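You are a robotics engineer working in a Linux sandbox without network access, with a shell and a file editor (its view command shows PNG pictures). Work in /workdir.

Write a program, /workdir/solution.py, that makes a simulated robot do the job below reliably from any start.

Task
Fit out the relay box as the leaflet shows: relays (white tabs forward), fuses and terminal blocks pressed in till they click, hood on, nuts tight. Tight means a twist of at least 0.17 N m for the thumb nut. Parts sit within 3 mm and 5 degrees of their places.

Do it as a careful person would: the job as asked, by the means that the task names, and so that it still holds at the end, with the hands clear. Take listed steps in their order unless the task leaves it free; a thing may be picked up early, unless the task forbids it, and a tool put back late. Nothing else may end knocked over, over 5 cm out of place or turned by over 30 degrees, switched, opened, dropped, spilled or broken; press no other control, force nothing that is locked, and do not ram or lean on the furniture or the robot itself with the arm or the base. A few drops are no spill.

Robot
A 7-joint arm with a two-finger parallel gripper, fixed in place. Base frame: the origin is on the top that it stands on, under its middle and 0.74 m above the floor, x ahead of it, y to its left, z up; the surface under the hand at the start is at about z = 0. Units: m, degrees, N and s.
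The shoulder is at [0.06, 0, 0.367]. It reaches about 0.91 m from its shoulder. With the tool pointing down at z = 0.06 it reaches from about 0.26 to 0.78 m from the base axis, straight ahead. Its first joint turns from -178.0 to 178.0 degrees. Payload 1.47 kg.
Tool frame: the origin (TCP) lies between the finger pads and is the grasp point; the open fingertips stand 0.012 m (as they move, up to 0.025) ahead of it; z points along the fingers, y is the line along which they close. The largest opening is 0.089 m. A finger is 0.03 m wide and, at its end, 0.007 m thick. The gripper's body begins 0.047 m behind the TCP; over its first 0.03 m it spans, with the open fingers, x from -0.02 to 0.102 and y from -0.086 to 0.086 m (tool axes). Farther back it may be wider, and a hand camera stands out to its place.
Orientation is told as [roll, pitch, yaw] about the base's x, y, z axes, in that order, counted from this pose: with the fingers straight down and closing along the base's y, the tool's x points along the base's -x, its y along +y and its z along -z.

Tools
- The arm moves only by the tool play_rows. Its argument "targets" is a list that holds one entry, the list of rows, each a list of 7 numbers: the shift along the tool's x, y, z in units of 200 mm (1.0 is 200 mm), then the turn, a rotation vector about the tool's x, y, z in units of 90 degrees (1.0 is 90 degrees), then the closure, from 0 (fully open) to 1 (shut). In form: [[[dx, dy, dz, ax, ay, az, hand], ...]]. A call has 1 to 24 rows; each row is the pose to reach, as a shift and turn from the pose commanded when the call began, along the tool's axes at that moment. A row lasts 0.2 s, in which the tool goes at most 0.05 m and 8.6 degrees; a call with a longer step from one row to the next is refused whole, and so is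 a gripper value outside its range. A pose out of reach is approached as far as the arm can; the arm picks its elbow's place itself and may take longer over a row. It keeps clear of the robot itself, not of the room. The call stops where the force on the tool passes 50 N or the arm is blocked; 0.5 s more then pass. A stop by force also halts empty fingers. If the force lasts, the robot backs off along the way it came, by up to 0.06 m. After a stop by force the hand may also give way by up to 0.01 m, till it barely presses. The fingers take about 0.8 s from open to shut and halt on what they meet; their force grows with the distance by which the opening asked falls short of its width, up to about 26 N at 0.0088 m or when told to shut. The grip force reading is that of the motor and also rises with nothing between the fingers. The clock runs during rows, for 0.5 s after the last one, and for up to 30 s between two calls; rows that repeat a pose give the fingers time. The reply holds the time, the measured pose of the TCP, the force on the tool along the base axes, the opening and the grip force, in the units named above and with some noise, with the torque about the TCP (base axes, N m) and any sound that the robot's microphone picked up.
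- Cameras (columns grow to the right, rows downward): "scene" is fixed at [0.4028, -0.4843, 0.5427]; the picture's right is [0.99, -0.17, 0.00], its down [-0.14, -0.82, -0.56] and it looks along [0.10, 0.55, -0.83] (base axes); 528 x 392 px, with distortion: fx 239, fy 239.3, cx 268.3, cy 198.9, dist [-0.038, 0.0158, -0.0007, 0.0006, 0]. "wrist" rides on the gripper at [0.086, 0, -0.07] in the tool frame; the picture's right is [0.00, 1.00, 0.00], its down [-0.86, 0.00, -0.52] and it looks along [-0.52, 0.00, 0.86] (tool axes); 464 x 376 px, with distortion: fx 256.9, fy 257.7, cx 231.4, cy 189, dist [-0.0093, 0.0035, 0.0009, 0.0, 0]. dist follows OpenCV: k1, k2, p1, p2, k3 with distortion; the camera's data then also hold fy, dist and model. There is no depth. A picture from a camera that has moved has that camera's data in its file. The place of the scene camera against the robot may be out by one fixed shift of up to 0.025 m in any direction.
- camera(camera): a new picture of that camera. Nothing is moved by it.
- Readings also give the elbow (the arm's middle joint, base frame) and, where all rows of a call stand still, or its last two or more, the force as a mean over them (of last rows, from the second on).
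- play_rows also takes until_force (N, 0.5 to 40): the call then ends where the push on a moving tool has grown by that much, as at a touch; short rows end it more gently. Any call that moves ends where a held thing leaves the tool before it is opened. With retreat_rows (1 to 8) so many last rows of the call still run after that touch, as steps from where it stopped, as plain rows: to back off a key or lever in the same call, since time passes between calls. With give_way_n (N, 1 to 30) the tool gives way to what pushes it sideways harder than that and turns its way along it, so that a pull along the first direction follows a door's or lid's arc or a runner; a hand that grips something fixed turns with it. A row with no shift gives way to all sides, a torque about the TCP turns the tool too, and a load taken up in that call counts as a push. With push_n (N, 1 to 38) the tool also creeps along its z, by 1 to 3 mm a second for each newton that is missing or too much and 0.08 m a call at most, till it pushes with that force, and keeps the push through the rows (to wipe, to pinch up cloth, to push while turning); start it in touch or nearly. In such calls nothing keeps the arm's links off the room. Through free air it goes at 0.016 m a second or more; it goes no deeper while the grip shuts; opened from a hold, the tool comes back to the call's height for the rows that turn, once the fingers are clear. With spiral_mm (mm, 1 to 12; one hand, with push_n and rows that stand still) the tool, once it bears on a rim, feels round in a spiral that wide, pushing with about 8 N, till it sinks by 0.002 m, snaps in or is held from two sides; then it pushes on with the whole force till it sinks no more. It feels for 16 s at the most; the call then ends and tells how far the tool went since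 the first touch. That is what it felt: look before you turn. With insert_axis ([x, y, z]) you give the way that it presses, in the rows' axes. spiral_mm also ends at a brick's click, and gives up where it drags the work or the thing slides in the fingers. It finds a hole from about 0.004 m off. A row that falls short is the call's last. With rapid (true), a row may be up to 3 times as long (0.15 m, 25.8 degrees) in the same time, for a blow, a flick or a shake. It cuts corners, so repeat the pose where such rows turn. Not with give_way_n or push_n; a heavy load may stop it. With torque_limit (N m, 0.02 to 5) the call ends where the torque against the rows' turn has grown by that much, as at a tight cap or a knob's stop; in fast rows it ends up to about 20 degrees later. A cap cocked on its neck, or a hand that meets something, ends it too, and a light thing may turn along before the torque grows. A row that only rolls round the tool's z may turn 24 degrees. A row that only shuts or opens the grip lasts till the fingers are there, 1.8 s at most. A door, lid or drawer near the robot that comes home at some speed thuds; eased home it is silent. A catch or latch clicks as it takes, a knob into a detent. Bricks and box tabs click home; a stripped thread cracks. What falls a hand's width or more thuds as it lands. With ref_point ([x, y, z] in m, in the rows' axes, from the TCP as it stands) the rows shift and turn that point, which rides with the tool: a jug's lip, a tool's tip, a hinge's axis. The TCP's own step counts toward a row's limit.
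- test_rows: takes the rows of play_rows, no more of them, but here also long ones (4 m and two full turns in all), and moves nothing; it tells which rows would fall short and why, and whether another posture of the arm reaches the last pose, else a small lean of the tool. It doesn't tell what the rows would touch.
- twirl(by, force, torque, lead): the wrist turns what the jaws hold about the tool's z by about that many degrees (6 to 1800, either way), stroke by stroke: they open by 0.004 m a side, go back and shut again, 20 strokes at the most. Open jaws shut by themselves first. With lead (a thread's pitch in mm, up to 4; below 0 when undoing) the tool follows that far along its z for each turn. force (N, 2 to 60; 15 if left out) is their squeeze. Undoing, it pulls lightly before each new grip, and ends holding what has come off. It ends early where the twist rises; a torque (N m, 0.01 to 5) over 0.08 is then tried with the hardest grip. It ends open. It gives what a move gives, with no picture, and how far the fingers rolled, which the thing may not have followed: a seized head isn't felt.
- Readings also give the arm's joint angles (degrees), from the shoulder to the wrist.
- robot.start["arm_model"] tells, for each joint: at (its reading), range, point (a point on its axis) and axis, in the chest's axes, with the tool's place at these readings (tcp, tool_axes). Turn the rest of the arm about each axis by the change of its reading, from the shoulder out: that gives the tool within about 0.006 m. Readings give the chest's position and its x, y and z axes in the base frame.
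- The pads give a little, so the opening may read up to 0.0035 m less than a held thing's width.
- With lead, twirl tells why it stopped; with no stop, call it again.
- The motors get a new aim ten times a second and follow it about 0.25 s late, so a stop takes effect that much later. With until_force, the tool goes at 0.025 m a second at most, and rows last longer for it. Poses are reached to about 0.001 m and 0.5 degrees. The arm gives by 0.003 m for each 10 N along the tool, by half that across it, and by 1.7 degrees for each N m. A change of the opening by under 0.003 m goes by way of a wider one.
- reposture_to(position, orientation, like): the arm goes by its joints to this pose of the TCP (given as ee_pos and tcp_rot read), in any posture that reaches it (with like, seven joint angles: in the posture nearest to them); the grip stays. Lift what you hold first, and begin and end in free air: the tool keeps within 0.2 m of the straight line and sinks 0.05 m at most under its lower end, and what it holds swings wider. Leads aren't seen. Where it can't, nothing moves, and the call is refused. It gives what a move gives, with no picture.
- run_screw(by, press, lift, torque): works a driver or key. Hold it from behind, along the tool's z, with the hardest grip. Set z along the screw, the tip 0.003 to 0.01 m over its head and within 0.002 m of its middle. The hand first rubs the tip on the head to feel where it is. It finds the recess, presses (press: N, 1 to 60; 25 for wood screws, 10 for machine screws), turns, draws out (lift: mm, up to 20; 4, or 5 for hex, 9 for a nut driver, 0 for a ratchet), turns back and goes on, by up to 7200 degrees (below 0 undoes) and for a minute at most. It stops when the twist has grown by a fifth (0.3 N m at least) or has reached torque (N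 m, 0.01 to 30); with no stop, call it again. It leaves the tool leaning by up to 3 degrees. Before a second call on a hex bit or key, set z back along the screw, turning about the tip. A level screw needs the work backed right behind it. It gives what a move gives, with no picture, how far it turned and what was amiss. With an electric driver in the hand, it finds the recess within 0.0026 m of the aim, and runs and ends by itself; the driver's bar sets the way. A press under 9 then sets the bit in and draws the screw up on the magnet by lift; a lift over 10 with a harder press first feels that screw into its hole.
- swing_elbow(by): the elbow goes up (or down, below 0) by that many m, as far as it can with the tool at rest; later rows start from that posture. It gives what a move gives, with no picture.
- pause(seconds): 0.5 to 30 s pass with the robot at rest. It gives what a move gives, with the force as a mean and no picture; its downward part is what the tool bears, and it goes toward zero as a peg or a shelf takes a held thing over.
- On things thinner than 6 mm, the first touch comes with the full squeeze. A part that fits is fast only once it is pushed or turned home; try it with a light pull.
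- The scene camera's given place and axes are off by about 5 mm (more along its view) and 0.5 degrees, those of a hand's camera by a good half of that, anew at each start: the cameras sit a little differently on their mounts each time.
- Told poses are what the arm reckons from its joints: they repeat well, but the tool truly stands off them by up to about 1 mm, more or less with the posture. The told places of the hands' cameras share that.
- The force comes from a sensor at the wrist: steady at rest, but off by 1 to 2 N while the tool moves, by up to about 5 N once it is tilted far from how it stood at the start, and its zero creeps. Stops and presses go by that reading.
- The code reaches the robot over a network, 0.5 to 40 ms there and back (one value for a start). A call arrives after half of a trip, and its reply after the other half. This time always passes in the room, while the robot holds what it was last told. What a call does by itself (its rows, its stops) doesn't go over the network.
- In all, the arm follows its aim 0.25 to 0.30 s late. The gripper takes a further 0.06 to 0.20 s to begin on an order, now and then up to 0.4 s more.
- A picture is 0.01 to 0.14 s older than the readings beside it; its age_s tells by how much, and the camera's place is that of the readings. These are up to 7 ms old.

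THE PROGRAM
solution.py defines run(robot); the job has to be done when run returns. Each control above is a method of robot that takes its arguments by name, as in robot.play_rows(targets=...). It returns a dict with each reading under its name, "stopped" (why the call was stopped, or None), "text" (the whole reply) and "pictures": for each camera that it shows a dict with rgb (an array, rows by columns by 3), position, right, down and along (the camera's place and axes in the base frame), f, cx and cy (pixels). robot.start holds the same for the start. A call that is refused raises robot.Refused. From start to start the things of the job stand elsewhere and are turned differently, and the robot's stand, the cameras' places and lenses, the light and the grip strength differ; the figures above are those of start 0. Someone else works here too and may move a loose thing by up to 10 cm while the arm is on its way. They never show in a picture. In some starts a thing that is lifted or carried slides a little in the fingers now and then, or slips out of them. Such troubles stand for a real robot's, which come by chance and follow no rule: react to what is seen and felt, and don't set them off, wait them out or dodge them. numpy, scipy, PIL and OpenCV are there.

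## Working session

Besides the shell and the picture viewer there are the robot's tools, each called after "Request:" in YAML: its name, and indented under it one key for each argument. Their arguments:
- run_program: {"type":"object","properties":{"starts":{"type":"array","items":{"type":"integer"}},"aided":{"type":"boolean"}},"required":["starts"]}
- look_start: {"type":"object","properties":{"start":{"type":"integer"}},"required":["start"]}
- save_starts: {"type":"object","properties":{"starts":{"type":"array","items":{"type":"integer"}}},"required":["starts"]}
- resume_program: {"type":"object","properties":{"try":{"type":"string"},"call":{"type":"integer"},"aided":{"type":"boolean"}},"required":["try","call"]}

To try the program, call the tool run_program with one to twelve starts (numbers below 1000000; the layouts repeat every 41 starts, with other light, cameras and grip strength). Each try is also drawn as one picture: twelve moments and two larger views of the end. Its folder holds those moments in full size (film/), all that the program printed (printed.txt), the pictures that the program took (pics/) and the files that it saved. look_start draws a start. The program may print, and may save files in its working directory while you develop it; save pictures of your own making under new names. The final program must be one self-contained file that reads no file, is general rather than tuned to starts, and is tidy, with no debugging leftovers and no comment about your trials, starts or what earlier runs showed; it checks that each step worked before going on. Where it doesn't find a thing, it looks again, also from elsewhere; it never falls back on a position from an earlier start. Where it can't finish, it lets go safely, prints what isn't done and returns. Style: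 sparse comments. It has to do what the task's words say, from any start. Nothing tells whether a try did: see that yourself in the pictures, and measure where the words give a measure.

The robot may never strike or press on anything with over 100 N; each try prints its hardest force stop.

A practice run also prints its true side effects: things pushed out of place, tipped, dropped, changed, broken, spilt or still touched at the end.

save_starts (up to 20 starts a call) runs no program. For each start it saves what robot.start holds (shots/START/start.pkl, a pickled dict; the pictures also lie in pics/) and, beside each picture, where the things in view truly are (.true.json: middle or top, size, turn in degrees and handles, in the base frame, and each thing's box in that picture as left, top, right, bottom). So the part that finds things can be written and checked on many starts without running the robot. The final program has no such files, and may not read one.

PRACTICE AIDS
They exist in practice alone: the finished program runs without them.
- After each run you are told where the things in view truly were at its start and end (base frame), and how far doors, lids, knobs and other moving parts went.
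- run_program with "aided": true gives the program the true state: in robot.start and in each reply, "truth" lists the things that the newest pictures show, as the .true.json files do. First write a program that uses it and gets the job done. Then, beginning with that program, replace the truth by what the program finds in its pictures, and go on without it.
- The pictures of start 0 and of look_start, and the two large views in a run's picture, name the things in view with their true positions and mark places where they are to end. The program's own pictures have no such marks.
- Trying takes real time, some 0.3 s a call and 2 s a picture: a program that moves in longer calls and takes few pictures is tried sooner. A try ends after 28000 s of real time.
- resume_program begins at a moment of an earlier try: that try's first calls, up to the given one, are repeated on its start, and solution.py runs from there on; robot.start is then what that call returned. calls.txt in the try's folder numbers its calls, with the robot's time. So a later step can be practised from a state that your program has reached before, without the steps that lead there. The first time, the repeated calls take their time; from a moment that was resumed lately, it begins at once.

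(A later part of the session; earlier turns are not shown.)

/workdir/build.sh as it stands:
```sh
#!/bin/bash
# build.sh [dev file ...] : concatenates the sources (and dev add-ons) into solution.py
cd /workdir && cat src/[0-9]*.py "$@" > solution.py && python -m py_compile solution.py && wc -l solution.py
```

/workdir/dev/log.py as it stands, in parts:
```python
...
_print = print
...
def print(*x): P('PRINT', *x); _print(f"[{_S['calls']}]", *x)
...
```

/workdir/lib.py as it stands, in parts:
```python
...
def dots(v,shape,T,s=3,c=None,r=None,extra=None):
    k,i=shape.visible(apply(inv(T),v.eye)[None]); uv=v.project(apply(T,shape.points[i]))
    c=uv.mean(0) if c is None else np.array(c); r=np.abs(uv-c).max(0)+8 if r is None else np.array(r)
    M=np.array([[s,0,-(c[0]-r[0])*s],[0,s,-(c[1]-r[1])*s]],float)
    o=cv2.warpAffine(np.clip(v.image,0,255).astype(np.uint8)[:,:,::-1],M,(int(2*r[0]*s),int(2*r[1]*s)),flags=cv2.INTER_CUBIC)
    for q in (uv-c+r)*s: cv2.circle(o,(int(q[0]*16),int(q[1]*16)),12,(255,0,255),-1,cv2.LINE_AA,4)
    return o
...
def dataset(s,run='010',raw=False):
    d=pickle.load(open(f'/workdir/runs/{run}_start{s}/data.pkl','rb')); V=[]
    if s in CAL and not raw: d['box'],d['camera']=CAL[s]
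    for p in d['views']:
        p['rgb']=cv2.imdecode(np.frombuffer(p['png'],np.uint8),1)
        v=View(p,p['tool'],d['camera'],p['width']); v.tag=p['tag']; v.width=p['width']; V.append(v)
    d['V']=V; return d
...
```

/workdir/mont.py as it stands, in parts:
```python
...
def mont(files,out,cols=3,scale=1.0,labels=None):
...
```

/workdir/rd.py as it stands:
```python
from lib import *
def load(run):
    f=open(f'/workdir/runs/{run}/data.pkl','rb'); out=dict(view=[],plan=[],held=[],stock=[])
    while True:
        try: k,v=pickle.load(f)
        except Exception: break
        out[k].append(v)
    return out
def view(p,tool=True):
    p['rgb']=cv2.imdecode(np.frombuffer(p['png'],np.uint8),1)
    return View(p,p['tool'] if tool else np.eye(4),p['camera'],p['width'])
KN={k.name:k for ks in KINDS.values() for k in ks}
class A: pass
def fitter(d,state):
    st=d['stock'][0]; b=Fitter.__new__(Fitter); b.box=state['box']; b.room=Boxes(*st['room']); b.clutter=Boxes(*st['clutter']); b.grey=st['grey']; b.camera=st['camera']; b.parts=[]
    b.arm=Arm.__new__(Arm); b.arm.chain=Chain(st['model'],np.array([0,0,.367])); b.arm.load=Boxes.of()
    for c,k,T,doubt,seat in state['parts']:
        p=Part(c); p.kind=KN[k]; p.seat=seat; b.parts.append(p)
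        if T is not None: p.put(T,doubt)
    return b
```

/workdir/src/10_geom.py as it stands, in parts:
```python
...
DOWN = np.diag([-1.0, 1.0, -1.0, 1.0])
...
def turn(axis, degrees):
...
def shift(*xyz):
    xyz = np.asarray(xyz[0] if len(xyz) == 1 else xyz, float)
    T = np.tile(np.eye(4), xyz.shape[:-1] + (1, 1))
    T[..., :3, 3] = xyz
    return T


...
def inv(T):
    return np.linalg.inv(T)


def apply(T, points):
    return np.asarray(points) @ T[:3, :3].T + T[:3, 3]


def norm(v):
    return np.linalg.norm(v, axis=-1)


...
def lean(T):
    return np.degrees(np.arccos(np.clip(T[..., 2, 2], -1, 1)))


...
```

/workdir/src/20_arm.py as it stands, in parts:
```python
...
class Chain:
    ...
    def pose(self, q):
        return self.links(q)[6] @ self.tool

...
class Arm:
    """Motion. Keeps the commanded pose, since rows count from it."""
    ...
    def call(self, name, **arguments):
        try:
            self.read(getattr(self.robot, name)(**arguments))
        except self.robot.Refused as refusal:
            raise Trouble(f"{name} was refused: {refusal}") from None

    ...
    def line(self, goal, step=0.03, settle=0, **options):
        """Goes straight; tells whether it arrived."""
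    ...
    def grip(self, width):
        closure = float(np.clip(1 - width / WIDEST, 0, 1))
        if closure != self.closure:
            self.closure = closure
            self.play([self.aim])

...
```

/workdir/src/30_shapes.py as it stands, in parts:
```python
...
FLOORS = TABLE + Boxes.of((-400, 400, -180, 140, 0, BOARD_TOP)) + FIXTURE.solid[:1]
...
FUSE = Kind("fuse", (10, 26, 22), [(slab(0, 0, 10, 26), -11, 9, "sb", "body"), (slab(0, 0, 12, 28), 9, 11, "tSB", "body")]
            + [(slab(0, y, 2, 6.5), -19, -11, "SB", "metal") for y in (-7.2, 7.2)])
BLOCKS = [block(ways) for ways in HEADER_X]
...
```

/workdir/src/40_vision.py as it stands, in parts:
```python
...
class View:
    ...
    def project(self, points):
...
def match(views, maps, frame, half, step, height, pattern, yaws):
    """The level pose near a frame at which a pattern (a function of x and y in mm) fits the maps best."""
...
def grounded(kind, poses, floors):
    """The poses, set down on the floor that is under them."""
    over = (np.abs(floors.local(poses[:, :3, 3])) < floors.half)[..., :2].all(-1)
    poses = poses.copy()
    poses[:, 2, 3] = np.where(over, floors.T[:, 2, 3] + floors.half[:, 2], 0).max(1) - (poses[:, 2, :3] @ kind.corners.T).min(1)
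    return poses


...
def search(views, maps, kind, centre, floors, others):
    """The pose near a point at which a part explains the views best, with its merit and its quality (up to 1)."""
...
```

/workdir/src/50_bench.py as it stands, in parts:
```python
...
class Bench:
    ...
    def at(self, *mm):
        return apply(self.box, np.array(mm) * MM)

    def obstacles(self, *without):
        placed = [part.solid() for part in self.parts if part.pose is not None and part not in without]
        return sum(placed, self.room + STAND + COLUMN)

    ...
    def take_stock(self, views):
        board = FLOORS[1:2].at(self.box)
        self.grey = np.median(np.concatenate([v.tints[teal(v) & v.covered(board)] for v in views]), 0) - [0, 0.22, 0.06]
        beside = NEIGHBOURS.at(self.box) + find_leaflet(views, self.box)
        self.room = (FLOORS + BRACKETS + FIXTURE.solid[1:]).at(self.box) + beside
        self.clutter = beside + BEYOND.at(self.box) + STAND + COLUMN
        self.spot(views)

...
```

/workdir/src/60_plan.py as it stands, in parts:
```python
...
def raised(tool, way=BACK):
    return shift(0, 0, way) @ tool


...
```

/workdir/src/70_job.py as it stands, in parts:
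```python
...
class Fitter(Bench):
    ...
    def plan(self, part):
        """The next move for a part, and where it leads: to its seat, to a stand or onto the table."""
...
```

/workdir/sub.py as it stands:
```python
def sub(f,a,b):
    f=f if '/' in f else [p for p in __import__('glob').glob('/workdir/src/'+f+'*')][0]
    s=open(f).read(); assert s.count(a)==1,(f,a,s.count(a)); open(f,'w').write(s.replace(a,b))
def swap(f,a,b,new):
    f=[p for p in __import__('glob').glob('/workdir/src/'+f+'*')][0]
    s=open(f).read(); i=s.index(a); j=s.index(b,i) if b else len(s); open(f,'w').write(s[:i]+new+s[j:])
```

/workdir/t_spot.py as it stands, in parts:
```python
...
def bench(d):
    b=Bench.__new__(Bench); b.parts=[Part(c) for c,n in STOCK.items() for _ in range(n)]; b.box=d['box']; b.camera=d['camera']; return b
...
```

```bash
cd /workdir; export OMP_NUM_THREADS=1 OPENBLAS_NUM_THREADS=1; cat > t_38.py <<'E'
from t_spot import *
d=dataset(38); b=bench(d); b.take_stock(d['V'][:9])
t=[t for t in d['truth'] if 'four' in t['name']][0]; print(t)
V=[v for v in d['V'] if isinstance(v.tag,tuple) and v.tag[0]==t['name']]
p=min((p for p in b.parts if p.colour=='green'),key=lambda p:norm(p.last-t['centre'])); print([(q.kind.name,round(float(lean(q.pose)))) for q in b.parts if q.colour=='green'])
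maps=b.maps(V,p); ims=[]
for k in BLOCKS:
    T,m,q=search(V,maps,k,p.last,FLOORS.at(b.box),b.obstacles(p)); print(k.name,m,q,lean(T),apply(inv(b.box),T[:3,3])*1e3)
    if k.name in(3,4): ims+=[dots(v,k.shape,T,4,v.project(np.array(t['centre'])),(36,36)) for v in V]
mont(ims,'v/m.png',4,1)
E
python t_38.py; for s in 0 7; do grep -v "  pic\|stock" runs/014_start$s/log.txt | cut -c1-1100; done
```

```text
{'name': 'four-way terminal block', 'centre': [0.735, -0.139, 0.021], 'size': [0.022, 0.013, 0.025], 'yaw': 136.0, 'tilt': 0, 'foot_top_z': [0.008, 0.033]}
[(5, 0), (3, 0), (4, 0), (6, 90)]
6 1.7470493509969638 0.5199267742811153 173.99060395346083 [397.48  83.75  17.05]
3 2.1086127762017295 0.7644906901129094 177.40198777249284 [397.97  83.42  18.22]
5 1.9868721825645292 0.6159400553973886 176.53398187805195 [397.69  83.49  17.3 ]
4 2.0890118763322314 0.6893063113204709 176.1861111287672 [395.3   83.4   17.35]
[22 56s]   locate hood hood q0.68 [-245.1   25.1   67.4] lean 0 2 from 1
[22 56s] PLAN hood seat c4 w12+8 tilt 0/0 [-245.1   25.1   67.4] -> [ 0. 17. 87.]
[25 60s]   shown hood 0.93 s0.63 [-0.5  0.1 -0.  -0.   0.  -0.3]
[27 64s]      play_rows {'until_force': 4} [-245.1   24.7   86.8] F [-0.2 -0.1  0.1] w19.6    
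[29 67s]   took w12.0 [-0.4  0.   0.2 -0.1 -0.1 -0.1]
[33 71s]   in hand [0. 0. 0. 0. 0. 0.] w12.0
[35 76s]      play_rows {'until_force': 3} [  0.9  17.1 122.5] F [-0.2 -0.1 -1.4] w12.0    
[36 78s]      play_rows {'until_force': 3} [  0.5  17.4 107.1] F [ 0.  -0.2 -1.6] w12.0 stopped in row 10: the force on the tool changed by as much as was asked; t   
[37 80s]      pause {'seconds': 0.8} [  0.5  17.4 106.8] F [-0.5  0.  -0.4] w12.0    
[37 80s]   proud 0.3 off [ 0.1  0.4  0.3 -0.1  0.1 -0.2]
[37 80s]   proud 0.3 off [ 0.1  0.4  0.3 -0.1  0.1 -0.2]
[45 92s]   locate black nut q0.67 [-161.3 -162.    17.3] lean 0 2 from 0
[45 92s]   locate yellow fuse q0.81 [-131.9 -114.8   13.9] lean 87 2 from 0
[45 92s] PLAN black nut seat c6 w24+8 tilt 0/0 [-161.3 -162.    17.3] -> [-87.  17.  84.]
[49 101s]   shown black nut 0.7 s0.65 [-0.   0.1  0.  -0.   0.  -0. ]
[51 104s]      play_rows {'until_force': 4} [-161.7 -162.2   38.1] F [-0.4  0.1  0. ] w31.9    
[53 107s]   took w25.3 [ 0.   0.   0.  -0.1  0.  -0. ]
[55 108s] REFUSED reposture_to it found no way there; nothing moved
[56 108s] REFUSED reposture_to it found no way there; nothing moved
[58 109s] REFUSED reposture_to it found no way there; nothing moved
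[59 109s] REFUSED reposture_to it found no way there; nothing moved
[61 110s] REFUSED reposture_to it found no way there; nothing moved
[63 111s] REFUSED reposture_to it found no way there; nothing moved
[64 111s] REFUSED reposture_to it found no way there; nothing moved
[66 113s] REFUSED reposture_to it found no way there; nothing moved
[67 113s] REFUSED reposture_to it found no way there; nothing moved
[69 114s] REFUSED reposture_to it found no way there; nothing moved
[70 114s] REFUSED reposture_to it found no way there; nothing moved
[71 114s] REFUSED reposture_to it found no way there; nothing moved
[71 114s] PRINT black nut: no clear way
[72 116s]      pause {'seconds': 1} [-60.2 -80.1 199.8] F [ 0.   0.2 -0.1] w25.3    
[74 117s] REFUSED reposture_to it found no way there; nothing moved
[76 118s] REFUSED reposture_to it found no way there; nothing moved
[77 118s] REFUSED reposture_to it found no way there; nothing moved
[78 118s] REFUSED reposture_to it found no way there; nothing moved
[79 118s] REFUSED reposture_to it found no way there; nothing moved
[80 118s] REFUSED reposture_to it found no way there; nothing moved
[81 118s] REFUSED reposture_to it found no way there; nothing moved
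[82 118s] REFUSED reposture_to it found no way there; nothing moved
[84 120s] REFUSED reposture_to it found no way there; nothing moved
[85 120s] REFUSED reposture_to it found no way there; nothing moved
[86 120s] REFUSED reposture_to it found no way there; nothing moved
[88 121s] REFUSED reposture_to it found no way there; nothing moved
[89 121s] REFUSED reposture_to it found no way there; nothing moved
[91 122s] REFUSED reposture_to it found no way there; nothing moved
[92 122s] REFUSED reposture_to it found no way there; nothing moved
[94 124s] REFUSED reposture_to it found no way there; nothing moved
[96 125s] REFUSED reposture_to it found no way there; nothing moved
[97 125s] REFUSED reposture_to it found no way there; nothing moved
[99 126s] REFUSED reposture_to it found no way there; nothing moved
[101 127s] REFUSED reposture_to it found no way there; nothing moved
[102 127s] REFUSED reposture_to it found no way there; nothing moved
[103 127s] REFUSED reposture_to it found no way there; nothing moved
[105 129s] REFUSED reposture_to it found no way there; nothing moved
[107 130s] REFUSED reposture_to it found no way there; nothing moved
[108 130s] REFUSED reposture_to it found no way there; nothing moved
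[110 132s] REFUSED reposture_to it found no way there; nothing moved
[112 132s] REFUSED reposture_to it found no way there; nothing moved
[114 134s] REFUSED reposture_to it found no way there; nothing moved
[115 134s] REFUSED reposture_to it found no way there; nothing moved
[117 135s] REFUSED reposture_to it found no way there; nothing moved
[119 136s] REFUSED reposture_to it found no way there; nothing moved
[121 138s] REFUSED reposture_to it found no way there; nothing moved
[122 138s] REFUSED reposture_to it found no way there; nothing moved
[124 139s] REFUSED reposture_to it found no way there; nothing moved
[126 140s] REFUSED reposture_to it found no way there; nothing moved
[127 140s] REFUSED reposture_to it found no way there; nothing moved
[129 141s] REFUSED reposture_to it found no way there; nothing moved
[130 147s]      play_rows {'until_force': 3} [ 25.2 -11.1 225. ] F [-0.3  0.1  0. ] w25.3    
[131 152s]      play_rows {'until_force': 3} [ 24.8 -10.9 130.4] F [-0.1  0.   0. ] w25.3    
[132 154s]      play_rows {'until_force': 3} [ 25.  -10.9 104.6] F [-0.4  0.1  0.6] w24.9 stopped in row 9: the force on the tool changed by as much as was asked; th   
[150 178s]   locate black nut q0.29 [237.5 352.5  11.8] lean 90 1 from 9
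[150 178s]   locate black nut q0.29 [262.4 353.2  11.8] lean 90 1 from 16
[150 178s]   locate black nut q0.28 [257.8 355.7   8.7] lean 0 1 from 39
[154 185s]   locate black nut q0.21 [252.6 359.    4.6] lean 180 2 from 13
[156 188s]   locate black nut q0.21 [258.1 354.1  11.8] lean 90 3 from 4
[156 188s]   locate black nut q0.22 [255.  353.1  11.8] lean 90 3 from 8
[156 188s]   locate black nut q0.21 [234.5 353.   11.8] lean 90 3 from 9
[156 188s]   locate black nut q0.20 [274.2 353.1  11.7] lean 90 3 from 13
[156 188s]   locate black nut q0.13 [248.8 343.3  11.8] lean 90 2 from 29
[156 188s]   locate black nut q0.18 [302.1 352.4  11.7] lean 90 3 from 12
[160 201s]   locate black nut q0.19 [272.  353.4  11.9] lean 90 2 from 8
[160 201s]   locate black nut q0.19 [244.1 354.2  11.8] lean 90 2 from 9
[160 201s]   locate black nut q0.19 [293.8 352.2  11.7] lean 90 2 from 9
[160 201s]   locate black nut q0.06 [266.7 338.3  11.8] lean 90 1 from 26
[160 201s]   locate black nut q0.10 [292.9 341.2  11.8] lean 90 1 from 28
[170 217s]   locate black nut q0.19 [272.  353.4  11.9] lean 90 2 from 8
[170 217s]   locate black nut q0.19 [293.8 352.2  11.7] lean 90 2 from 9
[170 217s]   locate black nut q0.19 [244.1 354.2  11.8] lean 90 2 from 9
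[170 217s]   locate black nut q0.09 [284.9 341.5  11.8] lean 90 1 from 28
[170 217s]   locate black nut q0.06 [256.9 339.6  11.8] lean 90 1 from 27
[180 234s]   locate black nut q0.37 [291.8 342.    9. ] lean 148 1 from 5
[180 234s]   locate black nut q-0.12 [284.4 322.9  11.8] lean 90 1 from 27
[180 234s]   locate black nut q0.20 [241.9 353.9   8.7] lean 0 1 from 14
[180 234s]   locate black nut q-0.12 [243.8 323.3  11.8] lean 90 1 from 27
[180 234s]   locate black nut q0.35 [-392.3  348.     7.9] lean 156 1 from 5
[184 240s]   locate black nut q0.25 [279.8 352.7  11.8] lean 90 2 from 16
[186 242s]   locate black nut q0.37 [290.4 341.9  11.6] lean 133 3 from 3
[186 242s]   locate black nut q0.24 [260.7 355.4  11.8] lean 90 3 from 9
[186 242s]   locate black nut q0.24 [273.3 351.9  11.8] lean 90 3 from 34
[186 242s]   locate black nut q0.25 [279.5 352.2  11.7] lean 90 3 from 15
[186 242s]   locate black nut q0.20 [328.7 353.1  11.7] lean 90 3 from 12
[186 242s]   locate black nut q0.24 [262.  356.    8.7] lean 0 3 from 40
[190 259s]   locate black nut q0.21 [275.3 352.6  11.9] lean 90 2 from 8
[190 259s]   locate black nut q0.15 [250.3 352.   11.8] lean 90 1 from 10
[190 259s]   locate black nut q0.27 [308.3 343.3  13. ] lean 134 2 from 6
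[190 259s]   locate black nut q-0.06 [221.2 303.8  11.9] lean 90 1 from 25
[190 259s]   locate black nut q0.09 [206.9 320.4  11.9] lean 90 1 from 22
[195 267s]   locate black nut q0.18 [305.9 353.3  11.8] lean 90 2 from 10
[195 267s]   locate black nut q0.26 [263.8 351.8  11.8] lean 90 1 from 5
[195 267s]   locate black nut q0.18 [289.5 352.3  11.6] lean 90 2 from 10
[195 267s]   locate black nut q0.26 [263.6 351.9  11.8] lean 90 1 from 38
[195 267s]   locate black nut q0.09 [254.5 340.1  11.8] lean 90 1 from 25
[195 267s]   locate black nut q0.16 [318.8 353.5  11.9] lean 90 2 from 9
[199 276s]   locate black nut q0.23 [251.1 352.6  11.9] lean 90 2 from 13
[201 279s]   locate black nut q0.23 [251.4 353.1  11.8] lean 90 3 from 12
[201 279s]   locate black nut q0.23 [251.8 353.   11.8] lean 90 3 from 11
[201 279s]   locate black nut q0.22 [231.6 353.5  11.8] lean 90 3 from 9
[201 279s]   locate black nut q0.22 [260.9 353.7  11.8] lean 90 3 from 29
[201 279s]   locate black nut q0.38 [313.1 342.5  12.2] lean 133 2 from 8
[201 279s]   locate black nut q0.14 [252.7 343.7  11.8] lean 90 2 from 30
[201 279s] PRINT black nut: it could not be made out
[205 293s]   locate black nut q0.14 [302.2 350.9  11.6] lean 90 2 from 14
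[205 293s]   locate black nut q0.13 [273.7 343.2  11.8] lean 90 1 from 28
[205 293s]   locate black nut q0.19 [276.9 352.3  11.6] lean 90 2 from 8
[205 293s]   locate black nut q0.23 [258.5 356.5  11.8] lean 90 1 from 11
[205 293s]   locate black nut q0.22 [222.6 342.7  11.9] lean 90 1 from 30
[209 301s]   locate black nut q0.20 [272.  351.6  11.8] lean 90 2 from 11
[209 301s]   locate black nut q0.21 [258.2 352.5  11.9] lean 90 2 from 9
[209 301s]   locate black nut q0.21 [243.2 351.4   8.7] lean 0 1 from 30
[209 301s]   locate black nut q0.18 [297.3 353.4  11.8] lean 90 2 from 24
[219 319s]   locate black nut q0.20 [272.  351.6  11.8] lean 90 2 from 11
[219 319s]   locate black nut q0.21 [258.2 352.5  11.9] lean 90 2 from 9
[219 319s]   locate black nut q0.16 [314.9 354.2  11.6] lean 90 3 from 10
[219 319s]   locate black nut q0.21 [243.2 351.4   8.7] lean 0 1 from 30
[229 338s]   locate black nut q0.22 [284.8 353.5   8.6] lean 0 1 from 13
[229 338s]   locate black nut q-0.16 [293.3 321.3  11.8] lean 90 1 from 25
[229 338s]   locate black nut q0.15 [272.4 342.3  11. ] lean 38 1 from 16
[229 338s]   locate black nut q0.16 [248.3 354.2  11.8] lean 90 1 from 12
[229 338s]   locate black nut q0.30 [-389.4  349.2   11.8] lean 38 1 from 8
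[234 346s]   locate black nut q0.25 [-411.7  352.3   12.8] lean 90 2 from 23
[236 349s]   locate black nut q0.23 [-411.7  352.    12.6] lean 90 3 from 23
[236 349s]   locate black nut q0.19 [-270.6  352.8   12.5] lean 90 3 from 12
[236 349s]   locate black nut q0.24 [-411.9  352.    12.6] lean 90 3 from 17
[236 349s]   locate black nut q0.23 [-411.9  352.    12.6] lean 90 3 from 14
[236 349s]   locate black nut q0.22 [-238.7  353.6   12.4] lean 90 3 from 10
[236 349s]   locate black nut q0.20 [-274.   353.    12.4] lean 90 3 from 17
[240 364s]   locate black nut q0.33 [-399.5  354.6   12.5] lean 90 2 from 6
[240 364s]   locate black nut q0.31 [-247.2  355.5   12.4] lean 90 2 from 6
[240 364s]   locate black nut q0.34 [-428.5  355.1   12.6] lean 90 2 from 6
[240 364s]   locate black nut q0.31 [-247.1  355.5   12.4] lean 90 2 from 31
[240 364s]   locate black nut q0.35 [-398.9  355.4   12.5] lean 90 2 from 35
[244 373s]   locate black nut q0.28 [-410.1  353.4   12.5] lean 90 2 from 11
[246 376s]   locate black nut q0.28 [-411.9  352.9   12.7] lean 90 3 from 13
[246 376s]   locate black nut q0.23 [-262.5  353.7   12.4] lean 90 3 from 7
[246 376s]   locate black nut q0.46 [-406.1  347.2   10.6] lean 135 3 from 4
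[250 382s]   locate black nut q0.28 [-407.5  353.    12.5] lean 90 2 from 6
[252 385s]   locate black nut q0.29 [-408.9  352.7   12.7] lean 90 3 from 7
[252 385s]   locate black nut q0.25 [-247.3  352.6   12.3] lean 90 3 from 6
[252 385s]   locate black nut q0.29 [-409.3  352.9   12.6] lean 90 3 from 6
[252 385s]   locate black nut q0.26 [-228.   353.2   12.3] lean 90 3 from 8
[252 385s]   locate black nut q0.15 [-398.6  345.3   12.5] lean 90 3 from 26
[252 385s]   locate black nut q0.15 [-252.9  348.4   12.4] lean 90 3 from 31
[252 385s] PRINT black nut: it could not be made out
[256 396s]   locate black nut q0.28 [-407.9  353.    12.4] lean 90 2 from 1
[258 398s]   locate black nut q0.27 [-408.8  352.9   12.6] lean 90 3 from 0
[258 398s]   locate black nut q0.22 [-267.4  354.1   12.4] lean 90 3 from 9
[258 398s]   locate black nut q0.27 [-407.9  353.    12.5] lean 90 3 from 10
[258 398s]   locate black nut q0.23 [-241.8  352.8   12.2] lean 90 3 from 9
[258 398s]   locate black nut q0.22 [-271.9  353.3   12.4] lean 90 3 from 19
[258 398s]   locate black nut q0.09 [-271.7  343.6   12.4] lean 90 3 from 27
[262 410s]   locate black nut q0.28 [-408.2  352.4   12.4] lean 90 2 from 1
[264 412s]   locate black nut q0.28 [-406.3  353.    12.6] lean 90 3 from 2
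[264 412s]   locate black nut q0.22 [-258.   352.3   12.3] lean 90 3 from 6
[264 412s]   locate black nut q0.28 [-405.8  353.    12.5] lean 90 3 from 8
[264 412s]   locate black nut q0.24 [-227.1  353.6   12.4] lean 90 3 from 6
[264 412s]   locate black nut q0.27 [-416.4  353.6   12.6] lean 90 3 from 12
[264 412s]   locate black nut q0.13 [-268.3  347.3   12.5] lean 90 3 from 28
[268 423s]   locate black nut q0.29 [-407.   352.6   12.4] lean 90 2 from 1
[270 425s]   locate black nut q0.29 [-406.8  352.5   12.4] lean 90 3 from 1
[270 425s]   locate black nut q0.23 [-249.2  352.2   12.3] lean 90 3 from 14
[270 425s]   locate black nut q0.28 [-406.4  352.7   12.4] lean 90 3 from 7
[270 425s]   locate black nut q0.23 [-228.3  353.8   12.3] lean 90 3 from 7
[270 425s]   locate black nut q0.23 [-249.4  352.1   12.3] lean 90 3 from 31
[270 425s]   locate black nut q0.22 [-261.8  352.5   12.4] lean 90 3 from 28
[274 440s]   locate black nut q0.28 [-404.5  352.3   12.6] lean 90 2 from 2
[276 442s]   locate black nut q0.28 [-405.8  352.7   12.7] lean 90 3 from 1
[276 442s]   locate black nut q0.28 [-405.2  352.6   12.7] lean 90 3 from 8
[276 442s]   locate black nut q0.22 [-246.2  353.    12.3] lean 90 3 from 14
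[276 442s]   locate black nut q0.23 [-225.5  353.5   12.3] lean 90 3 from 6
[276 442s]   locate black nut q0.30 [-418.1  352.9   12.6] lean 90 2 from 13
[276 442s]   locate black nut q0.29 [-401.2  353.8   12.4] lean 90 3 from 36
[276 442s] PRINT black nut: it could not be made out
[281 459s]   locate black nut q0.77 [ -75.6 -189.3   10.9] lean 16 2 from 0
[281 459s]   locate green 4 q0.84 [ -46.3 -148.    24.8] lean 0 2 from 0
[281 459s] PLAN black nut seat c6 w24+8 tilt 16/0 [ -75.6 -189.3   10.9] -> [-87.  17.  84.]
[285 467s]   shown black nut 0.79 s0.79 [-0.  -0.1  0.  -0.   0.   0. ]
[287 470s]      play_rows {'until_force': 4} [ -76.1 -195.    30.2] F [0.3 0.  0.2] w32.5    
[289 473s]   took w24.9 [ 0.2  0.  -0.5  0.2  0.  -0.1]
[292 477s]   in hand [0. 0. 0. 0. 0. 0.] w24.9
[294 480s]      play_rows {'until_force': 3} [-86.9  16.9 115.6] F [0.  0.3 0.3] w24.9    
[295 482s]      play_rows {'until_force': 3} [-87.2  16.7 110.3] F [-0.5  0.1  0.3] w24.9 stopped in row 7: the force on the tool changed by as much as was asked; th   
[296 483s]      pause {'seconds': 0.8} [-87.2  16.7 110.3] F [-0.5  0.1  0.2] w24.9    
[297 547s]      twirl {'by': 1800, 'force': 15, 'torque': 0.25, 'lead': 1.0} [-87.4  16.3 107.2] F [0.  0.3 0.3] w37.6    time_s: 546.7 | ee_pos: [0.4519, 0.0522, 0.107] | tcp_rot: [0.3, 0.2, -15.2] | ft_force: [0.0, 0.3, 0.3] | mean force: [-0.18, 0.48, 0.37] | wrist_torque: [-0.03, 0.0, 0.01] | gripper_width: 0.0376 | grasp_force: 0.0 | joint angles: [61.5, 21.5, -49.6, 142.4, 37.0, 28.3, 175.6] | elbow: [0.1621, 0.1027, 0.627] | chest position: [0.0, 0.0002, 0.3671] | chest axes: [[1.0, 0.0, 0.0], [0.0, 1.0, 0.0], [0.0, 0.0, 1.0]] | fingers rolled: 1110.0 | strokes: 7
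[300 552s]      play_rows {'until_force': 8} [-87.   16.4 200.4] F [-0.1  0.4  0. ] w36.5    
[300 552s] PRINT Not fitted: blue relay, blue relay, orange relay, orange relay, 4-way block, 6-way block, 3-way block, 5-way block, red fuse, yellow fuse, purple fuse, black nut, white fuse
[300 552s] END cpu 219 ['blue relay', 'blue relay', 'orange relay', 'orange relay', '4-way block', '6-way block', '3-way block', '5-way block', 'red fuse', 'yellow fuse', 'purple fuse', 'black nut', 'white fuse']
[22 56s]   locate hood hood q0.67 [-231.2   39.8   66.6] lean 0 2 from 0
[22 56s] PLAN hood seat c4 w12+8 tilt 0/0 [-231.2   39.8   66.6] -> [ 0. 17. 87.]
[25 61s]   shown hood 0.95 s0.73 [-0.1 -0.5  0.  -0.   0.   0. ]
[27 65s]      play_rows {'until_force': 4} [-230.6   39.5   86. ] F [0.1 0.2 0.2] w20.0    
[29 67s]   took w12.0 [ 0.2  0.   0.1 -0.  -0.2  0.1]
[33 73s]   in hand [0. 0. 0. 0. 0. 0.] w12.0
[35 77s]      play_rows {'until_force': 3} [ -0.3  17.4 122.4] F [ 0.1  0.  -1.4] w12.0    
[36 80s]      play_rows {'until_force': 3} [ -0.   17.4 105.9] F [ 0.1  0.1 -1.3] w12.0 stopped in row 10: the force on the tool changed by as much as was asked; t   
[37 82s]      pause {'seconds': 0.8} [ -0.4  17.1 106.4] F [ 0.2 -0.6  0. ] w12.0    
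[37 82s]   proud -0.0 off [-0.2  0.1 -0.   0.1  0.1 -0.1]
[37 82s]   proud -0.0 off [-0.2  0.1 -0.   0.1  0.1 -0.1]
[45 94s]   locate black nut q0.67 [-154.   -58.5   17.3] lean 0 2 from 1
[45 94s] PLAN black nut seat c6 w24+8 tilt 0/0 [-154.   -58.5   17.3] -> [-87.  17.  84.]
[49 101s]   shown black nut 0.61 s0.73 [ 0.1 -0.1  0.   0.  -0.   0. ]
[51 105s]      play_rows {'until_force': 4} [-154.2  -58.1   38.2] F [0.1 0.1 0.1] w32.8    
[53 108s]   took w25.2 [ 0.3  0.   0.2 -0.  -0.2  0.1]
[56 112s]   in hand [0. 0. 0. 0. 0. 0.] w25.2
[58 115s]      play_rows {'until_force': 3} [-87.1  17.  117. ] F [0.  0.1 0.1] w25.2    
[59 117s]      play_rows {'until_force': 3} [-87.3  16.2 110.6] F [-0.5  0.2 -0.1] w24.7 stopped in row 7: the force on the tool changed by as much as was asked; th   
[60 119s]      pause {'seconds': 0.8} [-87.2  16.2 110.6] F [-0.7  0.7 -0.1] w24.7    
[61 181s]      twirl {'by': 1800, 'force': 15, 'torque': 0.25, 'lead': 1.0} [-87.3  16.6 107.5] F [ 0.5  0.  -0.1] w38.0    time_s: 181.2 | ee_pos: [0.3565, -0.1328, 0.1074] | tcp_rot: [-0.5, 0.2, -0.4] | ft_force: [0.5, 0.0, -0.1] | mean force: [0.6, 0.06, -0.14] | wrist_torque: [0.01, 0.07, 0.01] | gripper_width: 0.038 | grasp_force: 0.1 | joint angles: [-3.6, 3.6, -19.6, 158.7, 2.2, 17.8, 155.2] | elbow: [0.127, -0.0221, 0.6561] | chest position: [0.0001, 0.0001, 0.3668] | chest axes: [[1.0, 0.0, 0.0], [0.0, 1.0, 0.0], [0.0, 0.0, 1.0]] | fingers rolled: 1050.0 | strokes: 7
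[68 191s]   locate black nut q0.65 [-264.8 -100.3   17.2] lean 0 2 from 1
[68 191s] PLAN black nut seat c7 w24+8 tilt 0/0 [-264.8 -100.3   17.2] -> [87. 17. 84.]
[72 199s]   shown black nut 0.6 s0.63 [-0.5 -0.3  0.   0.   0.   0. ]
[74 203s]      play_rows {'until_force': 4} [-263.9 -100.7   38.2] F [ 0.5  0.1 -0.1] w32.5    
[76 205s]   took w24.7 [-0.7  0.   0.3  0.1 -0.1  0.1]
[78 207s] REFUSED reposture_to it found no way there; nothing moved
[80 208s] REFUSED reposture_to it found no way there; nothing moved
[81 208s] REFUSED reposture_to it found no way there; nothing moved
[82 208s] REFUSED reposture_to it found no way there; nothing moved
[84 210s] REFUSED reposture_to it found no way there; nothing moved
[84 210s] PRINT black nut: no clear way
[85 212s]      pause {'seconds': 1} [-298.5   35.1  179.9] F [ 0.5  0.  -0.3] w24.7    
[86 212s] REFUSED reposture_to it found no way there; nothing moved
[87 212s] REFUSED reposture_to it found no way there; nothing moved
[89 213s] REFUSED reposture_to it found no way there; nothing moved
[90 213s] REFUSED reposture_to it found no way there; nothing moved
[92 214s] REFUSED reposture_to it found no way there; nothing moved
[93 214s] REFUSED reposture_to it found no way there; nothing moved
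[94 214s] REFUSED reposture_to it found no way there; nothing moved
[95 214s] REFUSED reposture_to it found no way there; nothing moved
[97 216s] REFUSED reposture_to it found no way there; nothing moved
[98 216s] REFUSED reposture_to it found no way there; nothing moved
[100 217s] REFUSED reposture_to it found no way there; nothing moved
[101 217s] REFUSED reposture_to it found no way there; nothing moved
[102 217s] REFUSED reposture_to it found no way there; nothing moved
[104 219s] REFUSED reposture_to it found no way there; nothing moved
[105 219s] REFUSED reposture_to it found no way there; nothing moved
[106 219s] REFUSED reposture_to it found no way there; nothing moved
[108 220s] REFUSED reposture_to it found no way there; nothing moved
[109 220s] REFUSED reposture_to it found no way there; nothing moved
[110 220s] REFUSED reposture_to it found no way there; nothing moved
[111 220s] REFUSED reposture_to it found no way there; nothing moved
[113 222s] REFUSED reposture_to it found no way there; nothing moved
[114 222s] REFUSED reposture_to it found no way there; nothing moved
[116 223s] REFUSED reposture_to it found no way there; nothing moved
[117 223s] REFUSED reposture_to it found no way there; nothing moved
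[119 225s] REFUSED reposture_to it found no way there; nothing moved
[120 225s] REFUSED reposture_to it found no way there; nothing moved
[122 226s] REFUSED reposture_to it found no way there; nothing moved
[123 226s] REFUSED reposture_to it found no way there; nothing moved
[124 226s] REFUSED reposture_to it found no way there; nothing moved
[125 226s] REFUSED reposture_to it found no way there; nothing moved
[126 226s] REFUSED reposture_to it found no way there; nothing moved
[127 226s] REFUSED reposture_to it found no way there; nothing moved
[129 228s] REFUSED reposture_to it found no way there; nothing moved
[130 228s] REFUSED reposture_to it found no way there; nothing moved
[132 229s] REFUSED reposture_to it found no way there; nothing moved
[133 229s] REFUSED reposture_to it found no way there; nothing moved
[134 229s] REFUSED reposture_to it found no way there; nothing moved
[135 229s] REFUSED reposture_to it found no way there; nothing moved
[137 231s] REFUSED reposture_to it found no way there; nothing moved
[138 231s] REFUSED reposture_to it found no way there; nothing moved
[140 232s] REFUSED reposture_to it found no way there; nothing moved
[141 232s] REFUSED reposture_to it found no way there; nothing moved
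[142 232s] REFUSED reposture_to it found no way there; nothing moved
[144 234s] REFUSED reposture_to it found no way there; nothing moved
[145 234s] REFUSED reposture_to it found no way there; nothing moved
[147 235s] REFUSED reposture_to it found no way there; nothing moved
[148 235s] REFUSED reposture_to it found no way there; nothing moved
[149 235s] REFUSED reposture_to it found no way there; nothing moved
[150 235s] REFUSED reposture_to it found no way there; nothing moved
[151 235s] REFUSED reposture_to it found no way there; nothing moved
[153 236s] REFUSED reposture_to it found no way there; nothing moved
[154 236s] REFUSED reposture_to it found no way there; nothing moved
[156 238s] REFUSED reposture_to it found no way there; nothing moved
[157 238s] REFUSED reposture_to it found no way there; nothing moved
[158 243s]      play_rows {'until_force': 3} [-332.1  171.3  145.5] F [ 0.6 -0.3 -0.3] w24.7    
[159 249s]      play_rows {'until_force': 3} [-332.6  171.4   51. ] F [ 0.5 -0.2 -0.4] w24.7    
[160 251s]      play_rows {'until_force': 3} [-331.9  171.    29.5] F [ 0.4 -0.3  0. ] w24.7 stopped in row 8: the force on the tool changed by as much as was asked; th   
[169 264s]   locate black nut q0.78 [-332.5  171.3    8.9] lean 0 2 from 2
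[175 274s]   locate black nut q0.69 [-332.4  171.5    8.8] lean 0 2 from 0
[175 274s] PLAN black nut seat c7 w24+8 tilt 0/0 [-332.4  171.5    8.8] -> [87. 17. 84.]
[180 281s]   shown black nut 0.62 s0.70 [-0.1  0.1  0.  -0.   0.   0. ]
[182 285s]      play_rows {'until_force': 4} [-332.6  171.    29.8] F [ 0.4 -0.3 -0.2] w32.5    
[184 287s]   took w24.7 [ 0.5  0.   0.3 -0.1  0.2 -0.1]
[187 291s]   in hand [0. 0. 0. 0. 0. 0.] w24.7
[189 294s]      play_rows {'until_force': 3} [ 86.4  17.5 117. ] F [ 0.4 -0.3 -0.3] w24.7    
[190 296s]      play_rows {'until_force': 3} [ 86.5  16.5 111. ] F [ 0.4 -0.4  0. ] w24.7 stopped in row 8: the force on the tool changed by as much as was asked; th   
[191 297s]      pause {'seconds': 0.8} [ 86.5  16.5 111. ] F [ 0.5 -0.4 -0.1] w24.7    
[192 360s]      twirl {'by': 1800, 'force': 15, 'torque': 0.25, 'lead': 1.0} [ 87.1  16.2 109.7] F [ 0.4 -0.2 -0.5] w37.7    time_s: 360.0 | ee_pos: [0.3558, -0.3072, 0.1096] | tcp_rot: [0.4, -0.3, -61.1] | ft_force: [0.4, -0.2, -0.5] | mean force: [0.35, -0.19, -0.38] | wrist_torque: [0.02, 0.04, 0.0] | gripper_width: 0.0377 | grasp_force: 0.2 | joint angles: [7.3, 27.0, -50.2, 136.0, 41.3, 32.4, 165.1] | elbow: [0.2271, -0.0188, 0.6131] | chest position: [0.0001, 0.0001, 0.3668] | chest axes: [[1.0, 0.0, 0.0], [0.0, 1.0, 0.0], [0.0, 0.0, 1.0]] | fingers rolled: 1080.0 | strokes: 7
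[195 366s]      play_rows {'until_force': 8} [ 86.9  16.1 199.9] F [ 0.4 -0.1 -0.3] w36.9    
[195 366s] PRINT Not fitted: blue relay, blue relay, orange relay, orange relay, 6-way block, 5-way block, 4-way block, 3-way block, red fuse, yellow fuse, purple fuse, white fuse
[195 366s] END cpu 47 ['blue relay', 'blue relay', 'orange relay', 'orange relay', '6-way block', '5-way block', '4-way block', '3-way block', 'red fuse', 'yellow fuse', 'purple fuse', 'white fuse']
```

```bash
cd /workdir; sed -n '50,58p' runs/014_start0/calls.txt | cut -c1-200; cat > lg.py <<'E'
import sys,re
run=sys.argv[1]; lo,hi=(int(sys.argv[2]),int(sys.argv[3])) if len(sys.argv)>3 else (0,10**9)
last=None;n=0
for l in open(f'/workdir/runs/{run}/log.txt'):
    m=re.match(r'\[(\d+) ',l)
    if m and not lo<=int(m[1])<=hi: continue
    if '  pic' in l or '] stock' in l: continue
    l=re.sub(r' +',' ',l.rstrip()).replace("play_rows ","").replace("'until_force': ","uf").replace("the force on the tool changed by as much as was asked","TOUCH").replace('stopped in row','row')
    l=re.sub(r'time_s:.*chest axes.*\]\] \|','',l)
    key=' '.join(l.split()[2:5])
    if key==last and ('REFUSED' in key or 'locate' in key):
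        n+=1
        if n>2: continue
    else:
        if n>2: print(f'   ... {n-2} more')
        n=0
    last=key; print(l[:210])
E
cat > dev/exp.py <<'E'

def run(robot):
    arm = Arm(robot); out = []
    _print(arm.joints, arm.width, arm.pose[:3, 3])
    def go(T, like=None, tag=''):
        rpy = Rotation.from_matrix((T @ DOWN)[:3, :3]).as_euler("xyz", degrees=True)
        a = dict(position=T[:3, 3].tolist(), orientation=rpy.tolist())
        if like is not None: a['like'] = list(map(float, like))
        try:
            arm.call('reposture_to', **a); arm.aim = T.copy(); _print(tag, 'ok', arm.joints)
        except Trouble as e: _print(tag, 'NO', str(e)[26:])
    arm.closure = 1.0
    go(raised(arm.aim, 0.02), arm.joints, 'up like')
    go(raised(arm.aim, 0.02), None, 'up')
    go(raised(arm.aim, 0.0), None, 'same')
    arm.line(raised(arm.aim, 0.1), 0.03)
    go(raised(arm.aim, 0.02), None, 'high')
    go(arm.aim @ turn('z', 30), None, 'roll')
    go(shift(0.05, 0, 0) @ arm.aim, None, 'side')
    arm.grip(0.012); _print(arm.width, arm.reply['grasp_force'])
    go(shift(0.05, 0, 0) @ arm.aim, None, 'side, lighter')
    arm.grip(0.019); _print(arm.width, arm.reply['grasp_force'])
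    go(shift(-0.05, 0, 0) @ arm.aim, None, 'side, lighter')
    arm.grip(0); _print(arm.width, arm.reply['grasp_force'])
    go(shift(-0.05, 0, 0) @ arm.aim, None, 'side, hard')
E
./build.sh dev/log.py dev/exp.py
```

```text
50 101.6 s play_rows
51 103.9 s play_rows
52 105.1 s play_rows
53 106.6 s play_rows
54 107.8 s play_rows
55 109.1 s play_rows
56 110.2 s play_rows
57 111.4 s play_rows
58 112.6 s play_rows
1728 solution.py
```

View /workdir/v/m.png

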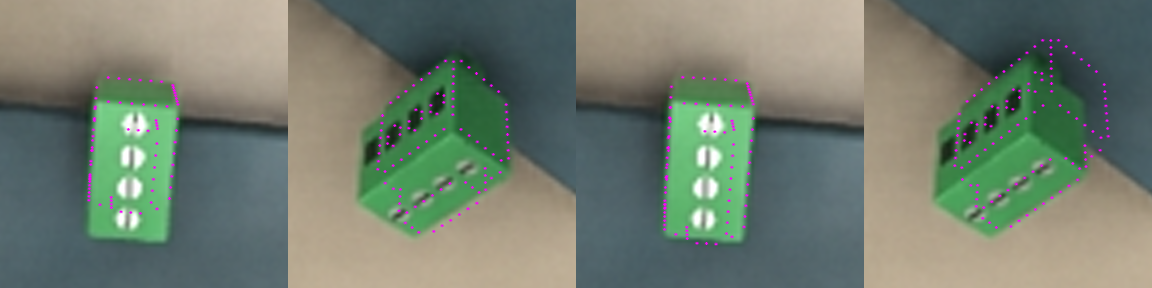

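Request:
resume_program:
  try: "runs/014_start0"
  call: 54

```text
start 0: the program ran to its end; ended at 122 s after 13 calls; force stops 0; side effects: rb nut1 is still touched; picture: runs/015_start0/film.png
truly, at the start (base frame, m): clear hood middle [0.346, 0.17, 0.044], turned -45.0 degrees; blue relay middle [0.662, -0.035, 0.026], turned 177.0 degrees; orange relay middle [0.618, -0.335, 0.026], turned -103.0 degrees; orange relay middle [0.711, -0.156, 0.026], turned -33.0 degrees; blue relay middle [0.627, 0.019, 0.026], turned 101.0 degrees; red fuse middle [0.529, -0.373, 0.005], turned 128.0 degrees; yellow fuse middle [0.326, -0.013, 0.013], turned 62.0 degrees; purple fuse middle [0.484, -0.308, 0.005], turned 109.0 degrees; white fuse middle [0.766, -0.149, 0.013], turned -156.0 degrees; six-way terminal block middle [0.659, -0.382, 0.021], turned 41.0 degrees; three-way terminal block middle [0.566, -0.335, 0.021], turned 160.0 degrees; five-way terminal block middle [0.717, -0.33, 0.021], turned 133.0 degrees; four-way terminal block middle [0.365, -0.093, 0.021], turned 103.0 degrees; thumb nut middle [0.315, -0.101, 0.009], turned -64.0 degrees; thumb nut middle [0.274, -0.022, 0.015], turned 48.0 degrees; relay kit board middle [0.488, -0.035, 0.009], turned -45.0 degrees
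truly, at the end (base frame, m): clear hood middle [0.515, -0.009, 0.064], turned -45.0 degrees; blue relay middle [0.662, -0.035, 0.026], turned 177.0 degrees; orange relay middle [0.618, -0.335, 0.026], turned -103.0 degrees; orange relay middle [0.711, -0.156, 0.026], turned -33.0 degrees; blue relay middle [0.627, 0.019, 0.026], turned 101.0 degrees; red fuse middle [0.529, -0.373, 0.005], turned 128.0 degrees; yellow fuse middle [0.326, -0.013, 0.013], turned 62.0 degrees; purple fuse middle [0.484, -0.308, 0.005], turned 109.0 degrees; white fuse middle [0.766, -0.149, 0.013], turned -156.0 degrees; six-way terminal block middle [0.659, -0.382, 0.021], turned 41.0 degrees; three-way terminal block middle [0.566, -0.335, 0.021], turned 160.0 degrees; five-way terminal block middle [0.717, -0.33, 0.021], turned 133.0 degrees; four-way terminal block middle [0.365, -0.093, 0.021], turned 103.0 degrees; thumb nut middle [0.315, -0.101, 0.009], turned -64.0 degrees; thumb nut middle [0.273, -0.022, 0.267], turned 18.0 degrees; relay box base middle [0.502, -0.021, 0.047], turned -45.0 degrees
[  51.7    9.2  -64.1  151.3 -160.9  -26.    70.4] 0.0253 [ 0.3 -0.   0.1]
up like ok [  63.7    3.3  -71.9  150.1 -173.6  -29.2   86. ]
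up ok [  86.3   20.2 -105.3  152.4 -147.   -38.1   52.6]
same ok [  85.2   22.  -105.1  152.8 -144.7  -39.    49.7]
high ok [  95.8   40.  -127.9  144.5 -146.5  -67.    45.4]
roll ok [  86.1   50.2 -125.3  146.2 -139.3  -73.5   64.5]
side ok [  78.2   47.8 -114.5  137.  -135.5  -73.7   68.5]
0.0253 25.8
side, lighter ok [  68.6   47.6 -104.2  126.6 -132.4  -75.1   72.2]
0.0253 16.0
side, lighter ok [  77.8   48.7 -114.6  137.2 -134.9  -74.3   67.6]
0.0253 25.0
side, hard ok [  84.5   52.3 -125.   146.6 -138.   -74.9   62.3]
```

```bash
cd /workdir; ls runs | tail -4
```

```text
013_start7
014_start0
014_start7
015_start0
```

```bash
cd /workdir; export OMP_NUM_THREADS=1 OPENBLAS_NUM_THREADS=1; cat > t_ref.py <<'E'
from rd import *
np.set_printoptions(precision=0)
for run in ('014_start0','014_start7'):
    d=load(run)
    for st in d['plan']:
        b=fitter(d,st); p=b.parts[st['part']]; m,w=b.plan(p); print(run,st['call'],p,w,m.first,m.second)
d=load('011_start0')
for st in d['plan']:
    b=fitter(d,st); p=b.parts[st['part']]
    if p.kind is FUSE and st['call']<215: m,w=b.plan(p); print(st['call'],p,w,m.first,m.second)
E
python t_ref.py; cat dev/repost.py
```

```text
014_start0 22 hood seat [104.   1. -73. 157.   2.  22.  74.] [  4.  15.  -6. 132.   3.  33.  42.]
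014_start0 45 black nut seat [  21.   17.  -38.  154. -141.  -17.   46.] [ -1.   6.   8. 144.  -2.  29.  -6.]
014_start0 281 black nut seat [-106.   23.   50.  166.  -51.    3.  -38.] [ -1.   6.   8. 144.  -2.  29.  -6.]
014_start7 22 hood seat [ -1.  -2.   3. 159.  -1.  22. -82.] [-47.   2.  10. 150.  -1.  28.  54.]
014_start7 45 black nut seat [  22.   22.  -53.  153. -126.  -22.   26.] [-23.  -5.  -1. 158.  -0.  26.   6.]
014_start7 68 black nut seat [ -5.  12.  30. 158. 151. -13. -46.] [-46.  11.  -0. 138.   0.  31.  14.]
014_start7 175 black nut seat [ 12.  28.   2. 129.  -2.  23.  10.] [-46.  11.  -0. 138.   0.  31.  14.]
118 red fuse stand [-29.  51.   2. 130.  25. -48.  -2.] [ -33.   51.   14.   94. -100.   22.  -70.]
136 red fuse seat [-23.  66.   2.  55.  -2.  59. -66.] [ -1.  14.   3. 144.  -2.  23. -42.]
159 yellow fuse table [-41.   7.  33. 169. -13.   4. -58.] [-39.  18.   0. 148.  -0.  13.   6.]
182 yellow fuse stand [-41.  48.  -1.  96.   3.  78.   2.] [  5.  50.  -4. 116.  58. -34. -14.]
208 yellow fuse stand [-47.  59.   1.  74.  -6.  89.  -6.] [  5.  50.  -4. 116.  58. -34. -14.]


def run(robot):
    import pickle
    b = Bench(robot); arm = b.arm; ch = arm.chain; pictures = robot.start["pictures"]
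    _, b.box = find_board([View(pictures["scene"]), View(pictures["wrist"], arm.pose, b.camera, arm.width)])
    b.assume_full(85); b.room = b.room.grown(0.01); ob = b.obstacles(); arm.grip(0.025); shape = arm.outline()
    rng = np.random.default_rng(int(robot.start['ee_pos'][0] * 1e4) % 1000); out = []; done = 0
    while done < 110 and len(out) < 400:
        p = b.at(rng.uniform(-350, 420), rng.uniform(-300, 150), rng.uniform(130, 220))
        T = shift(p) @ turn('z', rng.uniform(0, 360)) @ turn('y', rng.choice([0, 0, 30, 45, 55, -30, -45, -55])) @ DOWN
        (q,), (c,) = ch.solve(T, arm.joints, rng.choice([0, 1]))
        if c > 15 or ch.gap(q, ob) < 0.01: continue
        path = np.linspace(arm.joints, q, 40); P = ch.pose(path)
        if shape.gap(P, ob, 0.02).min() < 0.015 or ch.gap(path, ob).min() < 0.0: continue
        q0 = arm.joints.copy(); t0 = arm.reply['time_s']
        rpy = Rotation.from_matrix((T @ DOWN)[:3, :3]).as_euler("xyz", degrees=True)
        try:
            arm.call("reposture_to", position=T[:3, 3].tolist(), orientation=rpy.tolist(), like=q.tolist()); r = arm.stopped; done += 1
        except Trouble as e: r = str(e)
        out.append((q0, q, arm.joints.copy(), r, arm.reply['time_s'] - t0))
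    pickle.dump(dict(out=out, model=robot.start['arm_model'], box=b.box), open('rep.pkl', 'wb'))
    print(len(out), done)
```

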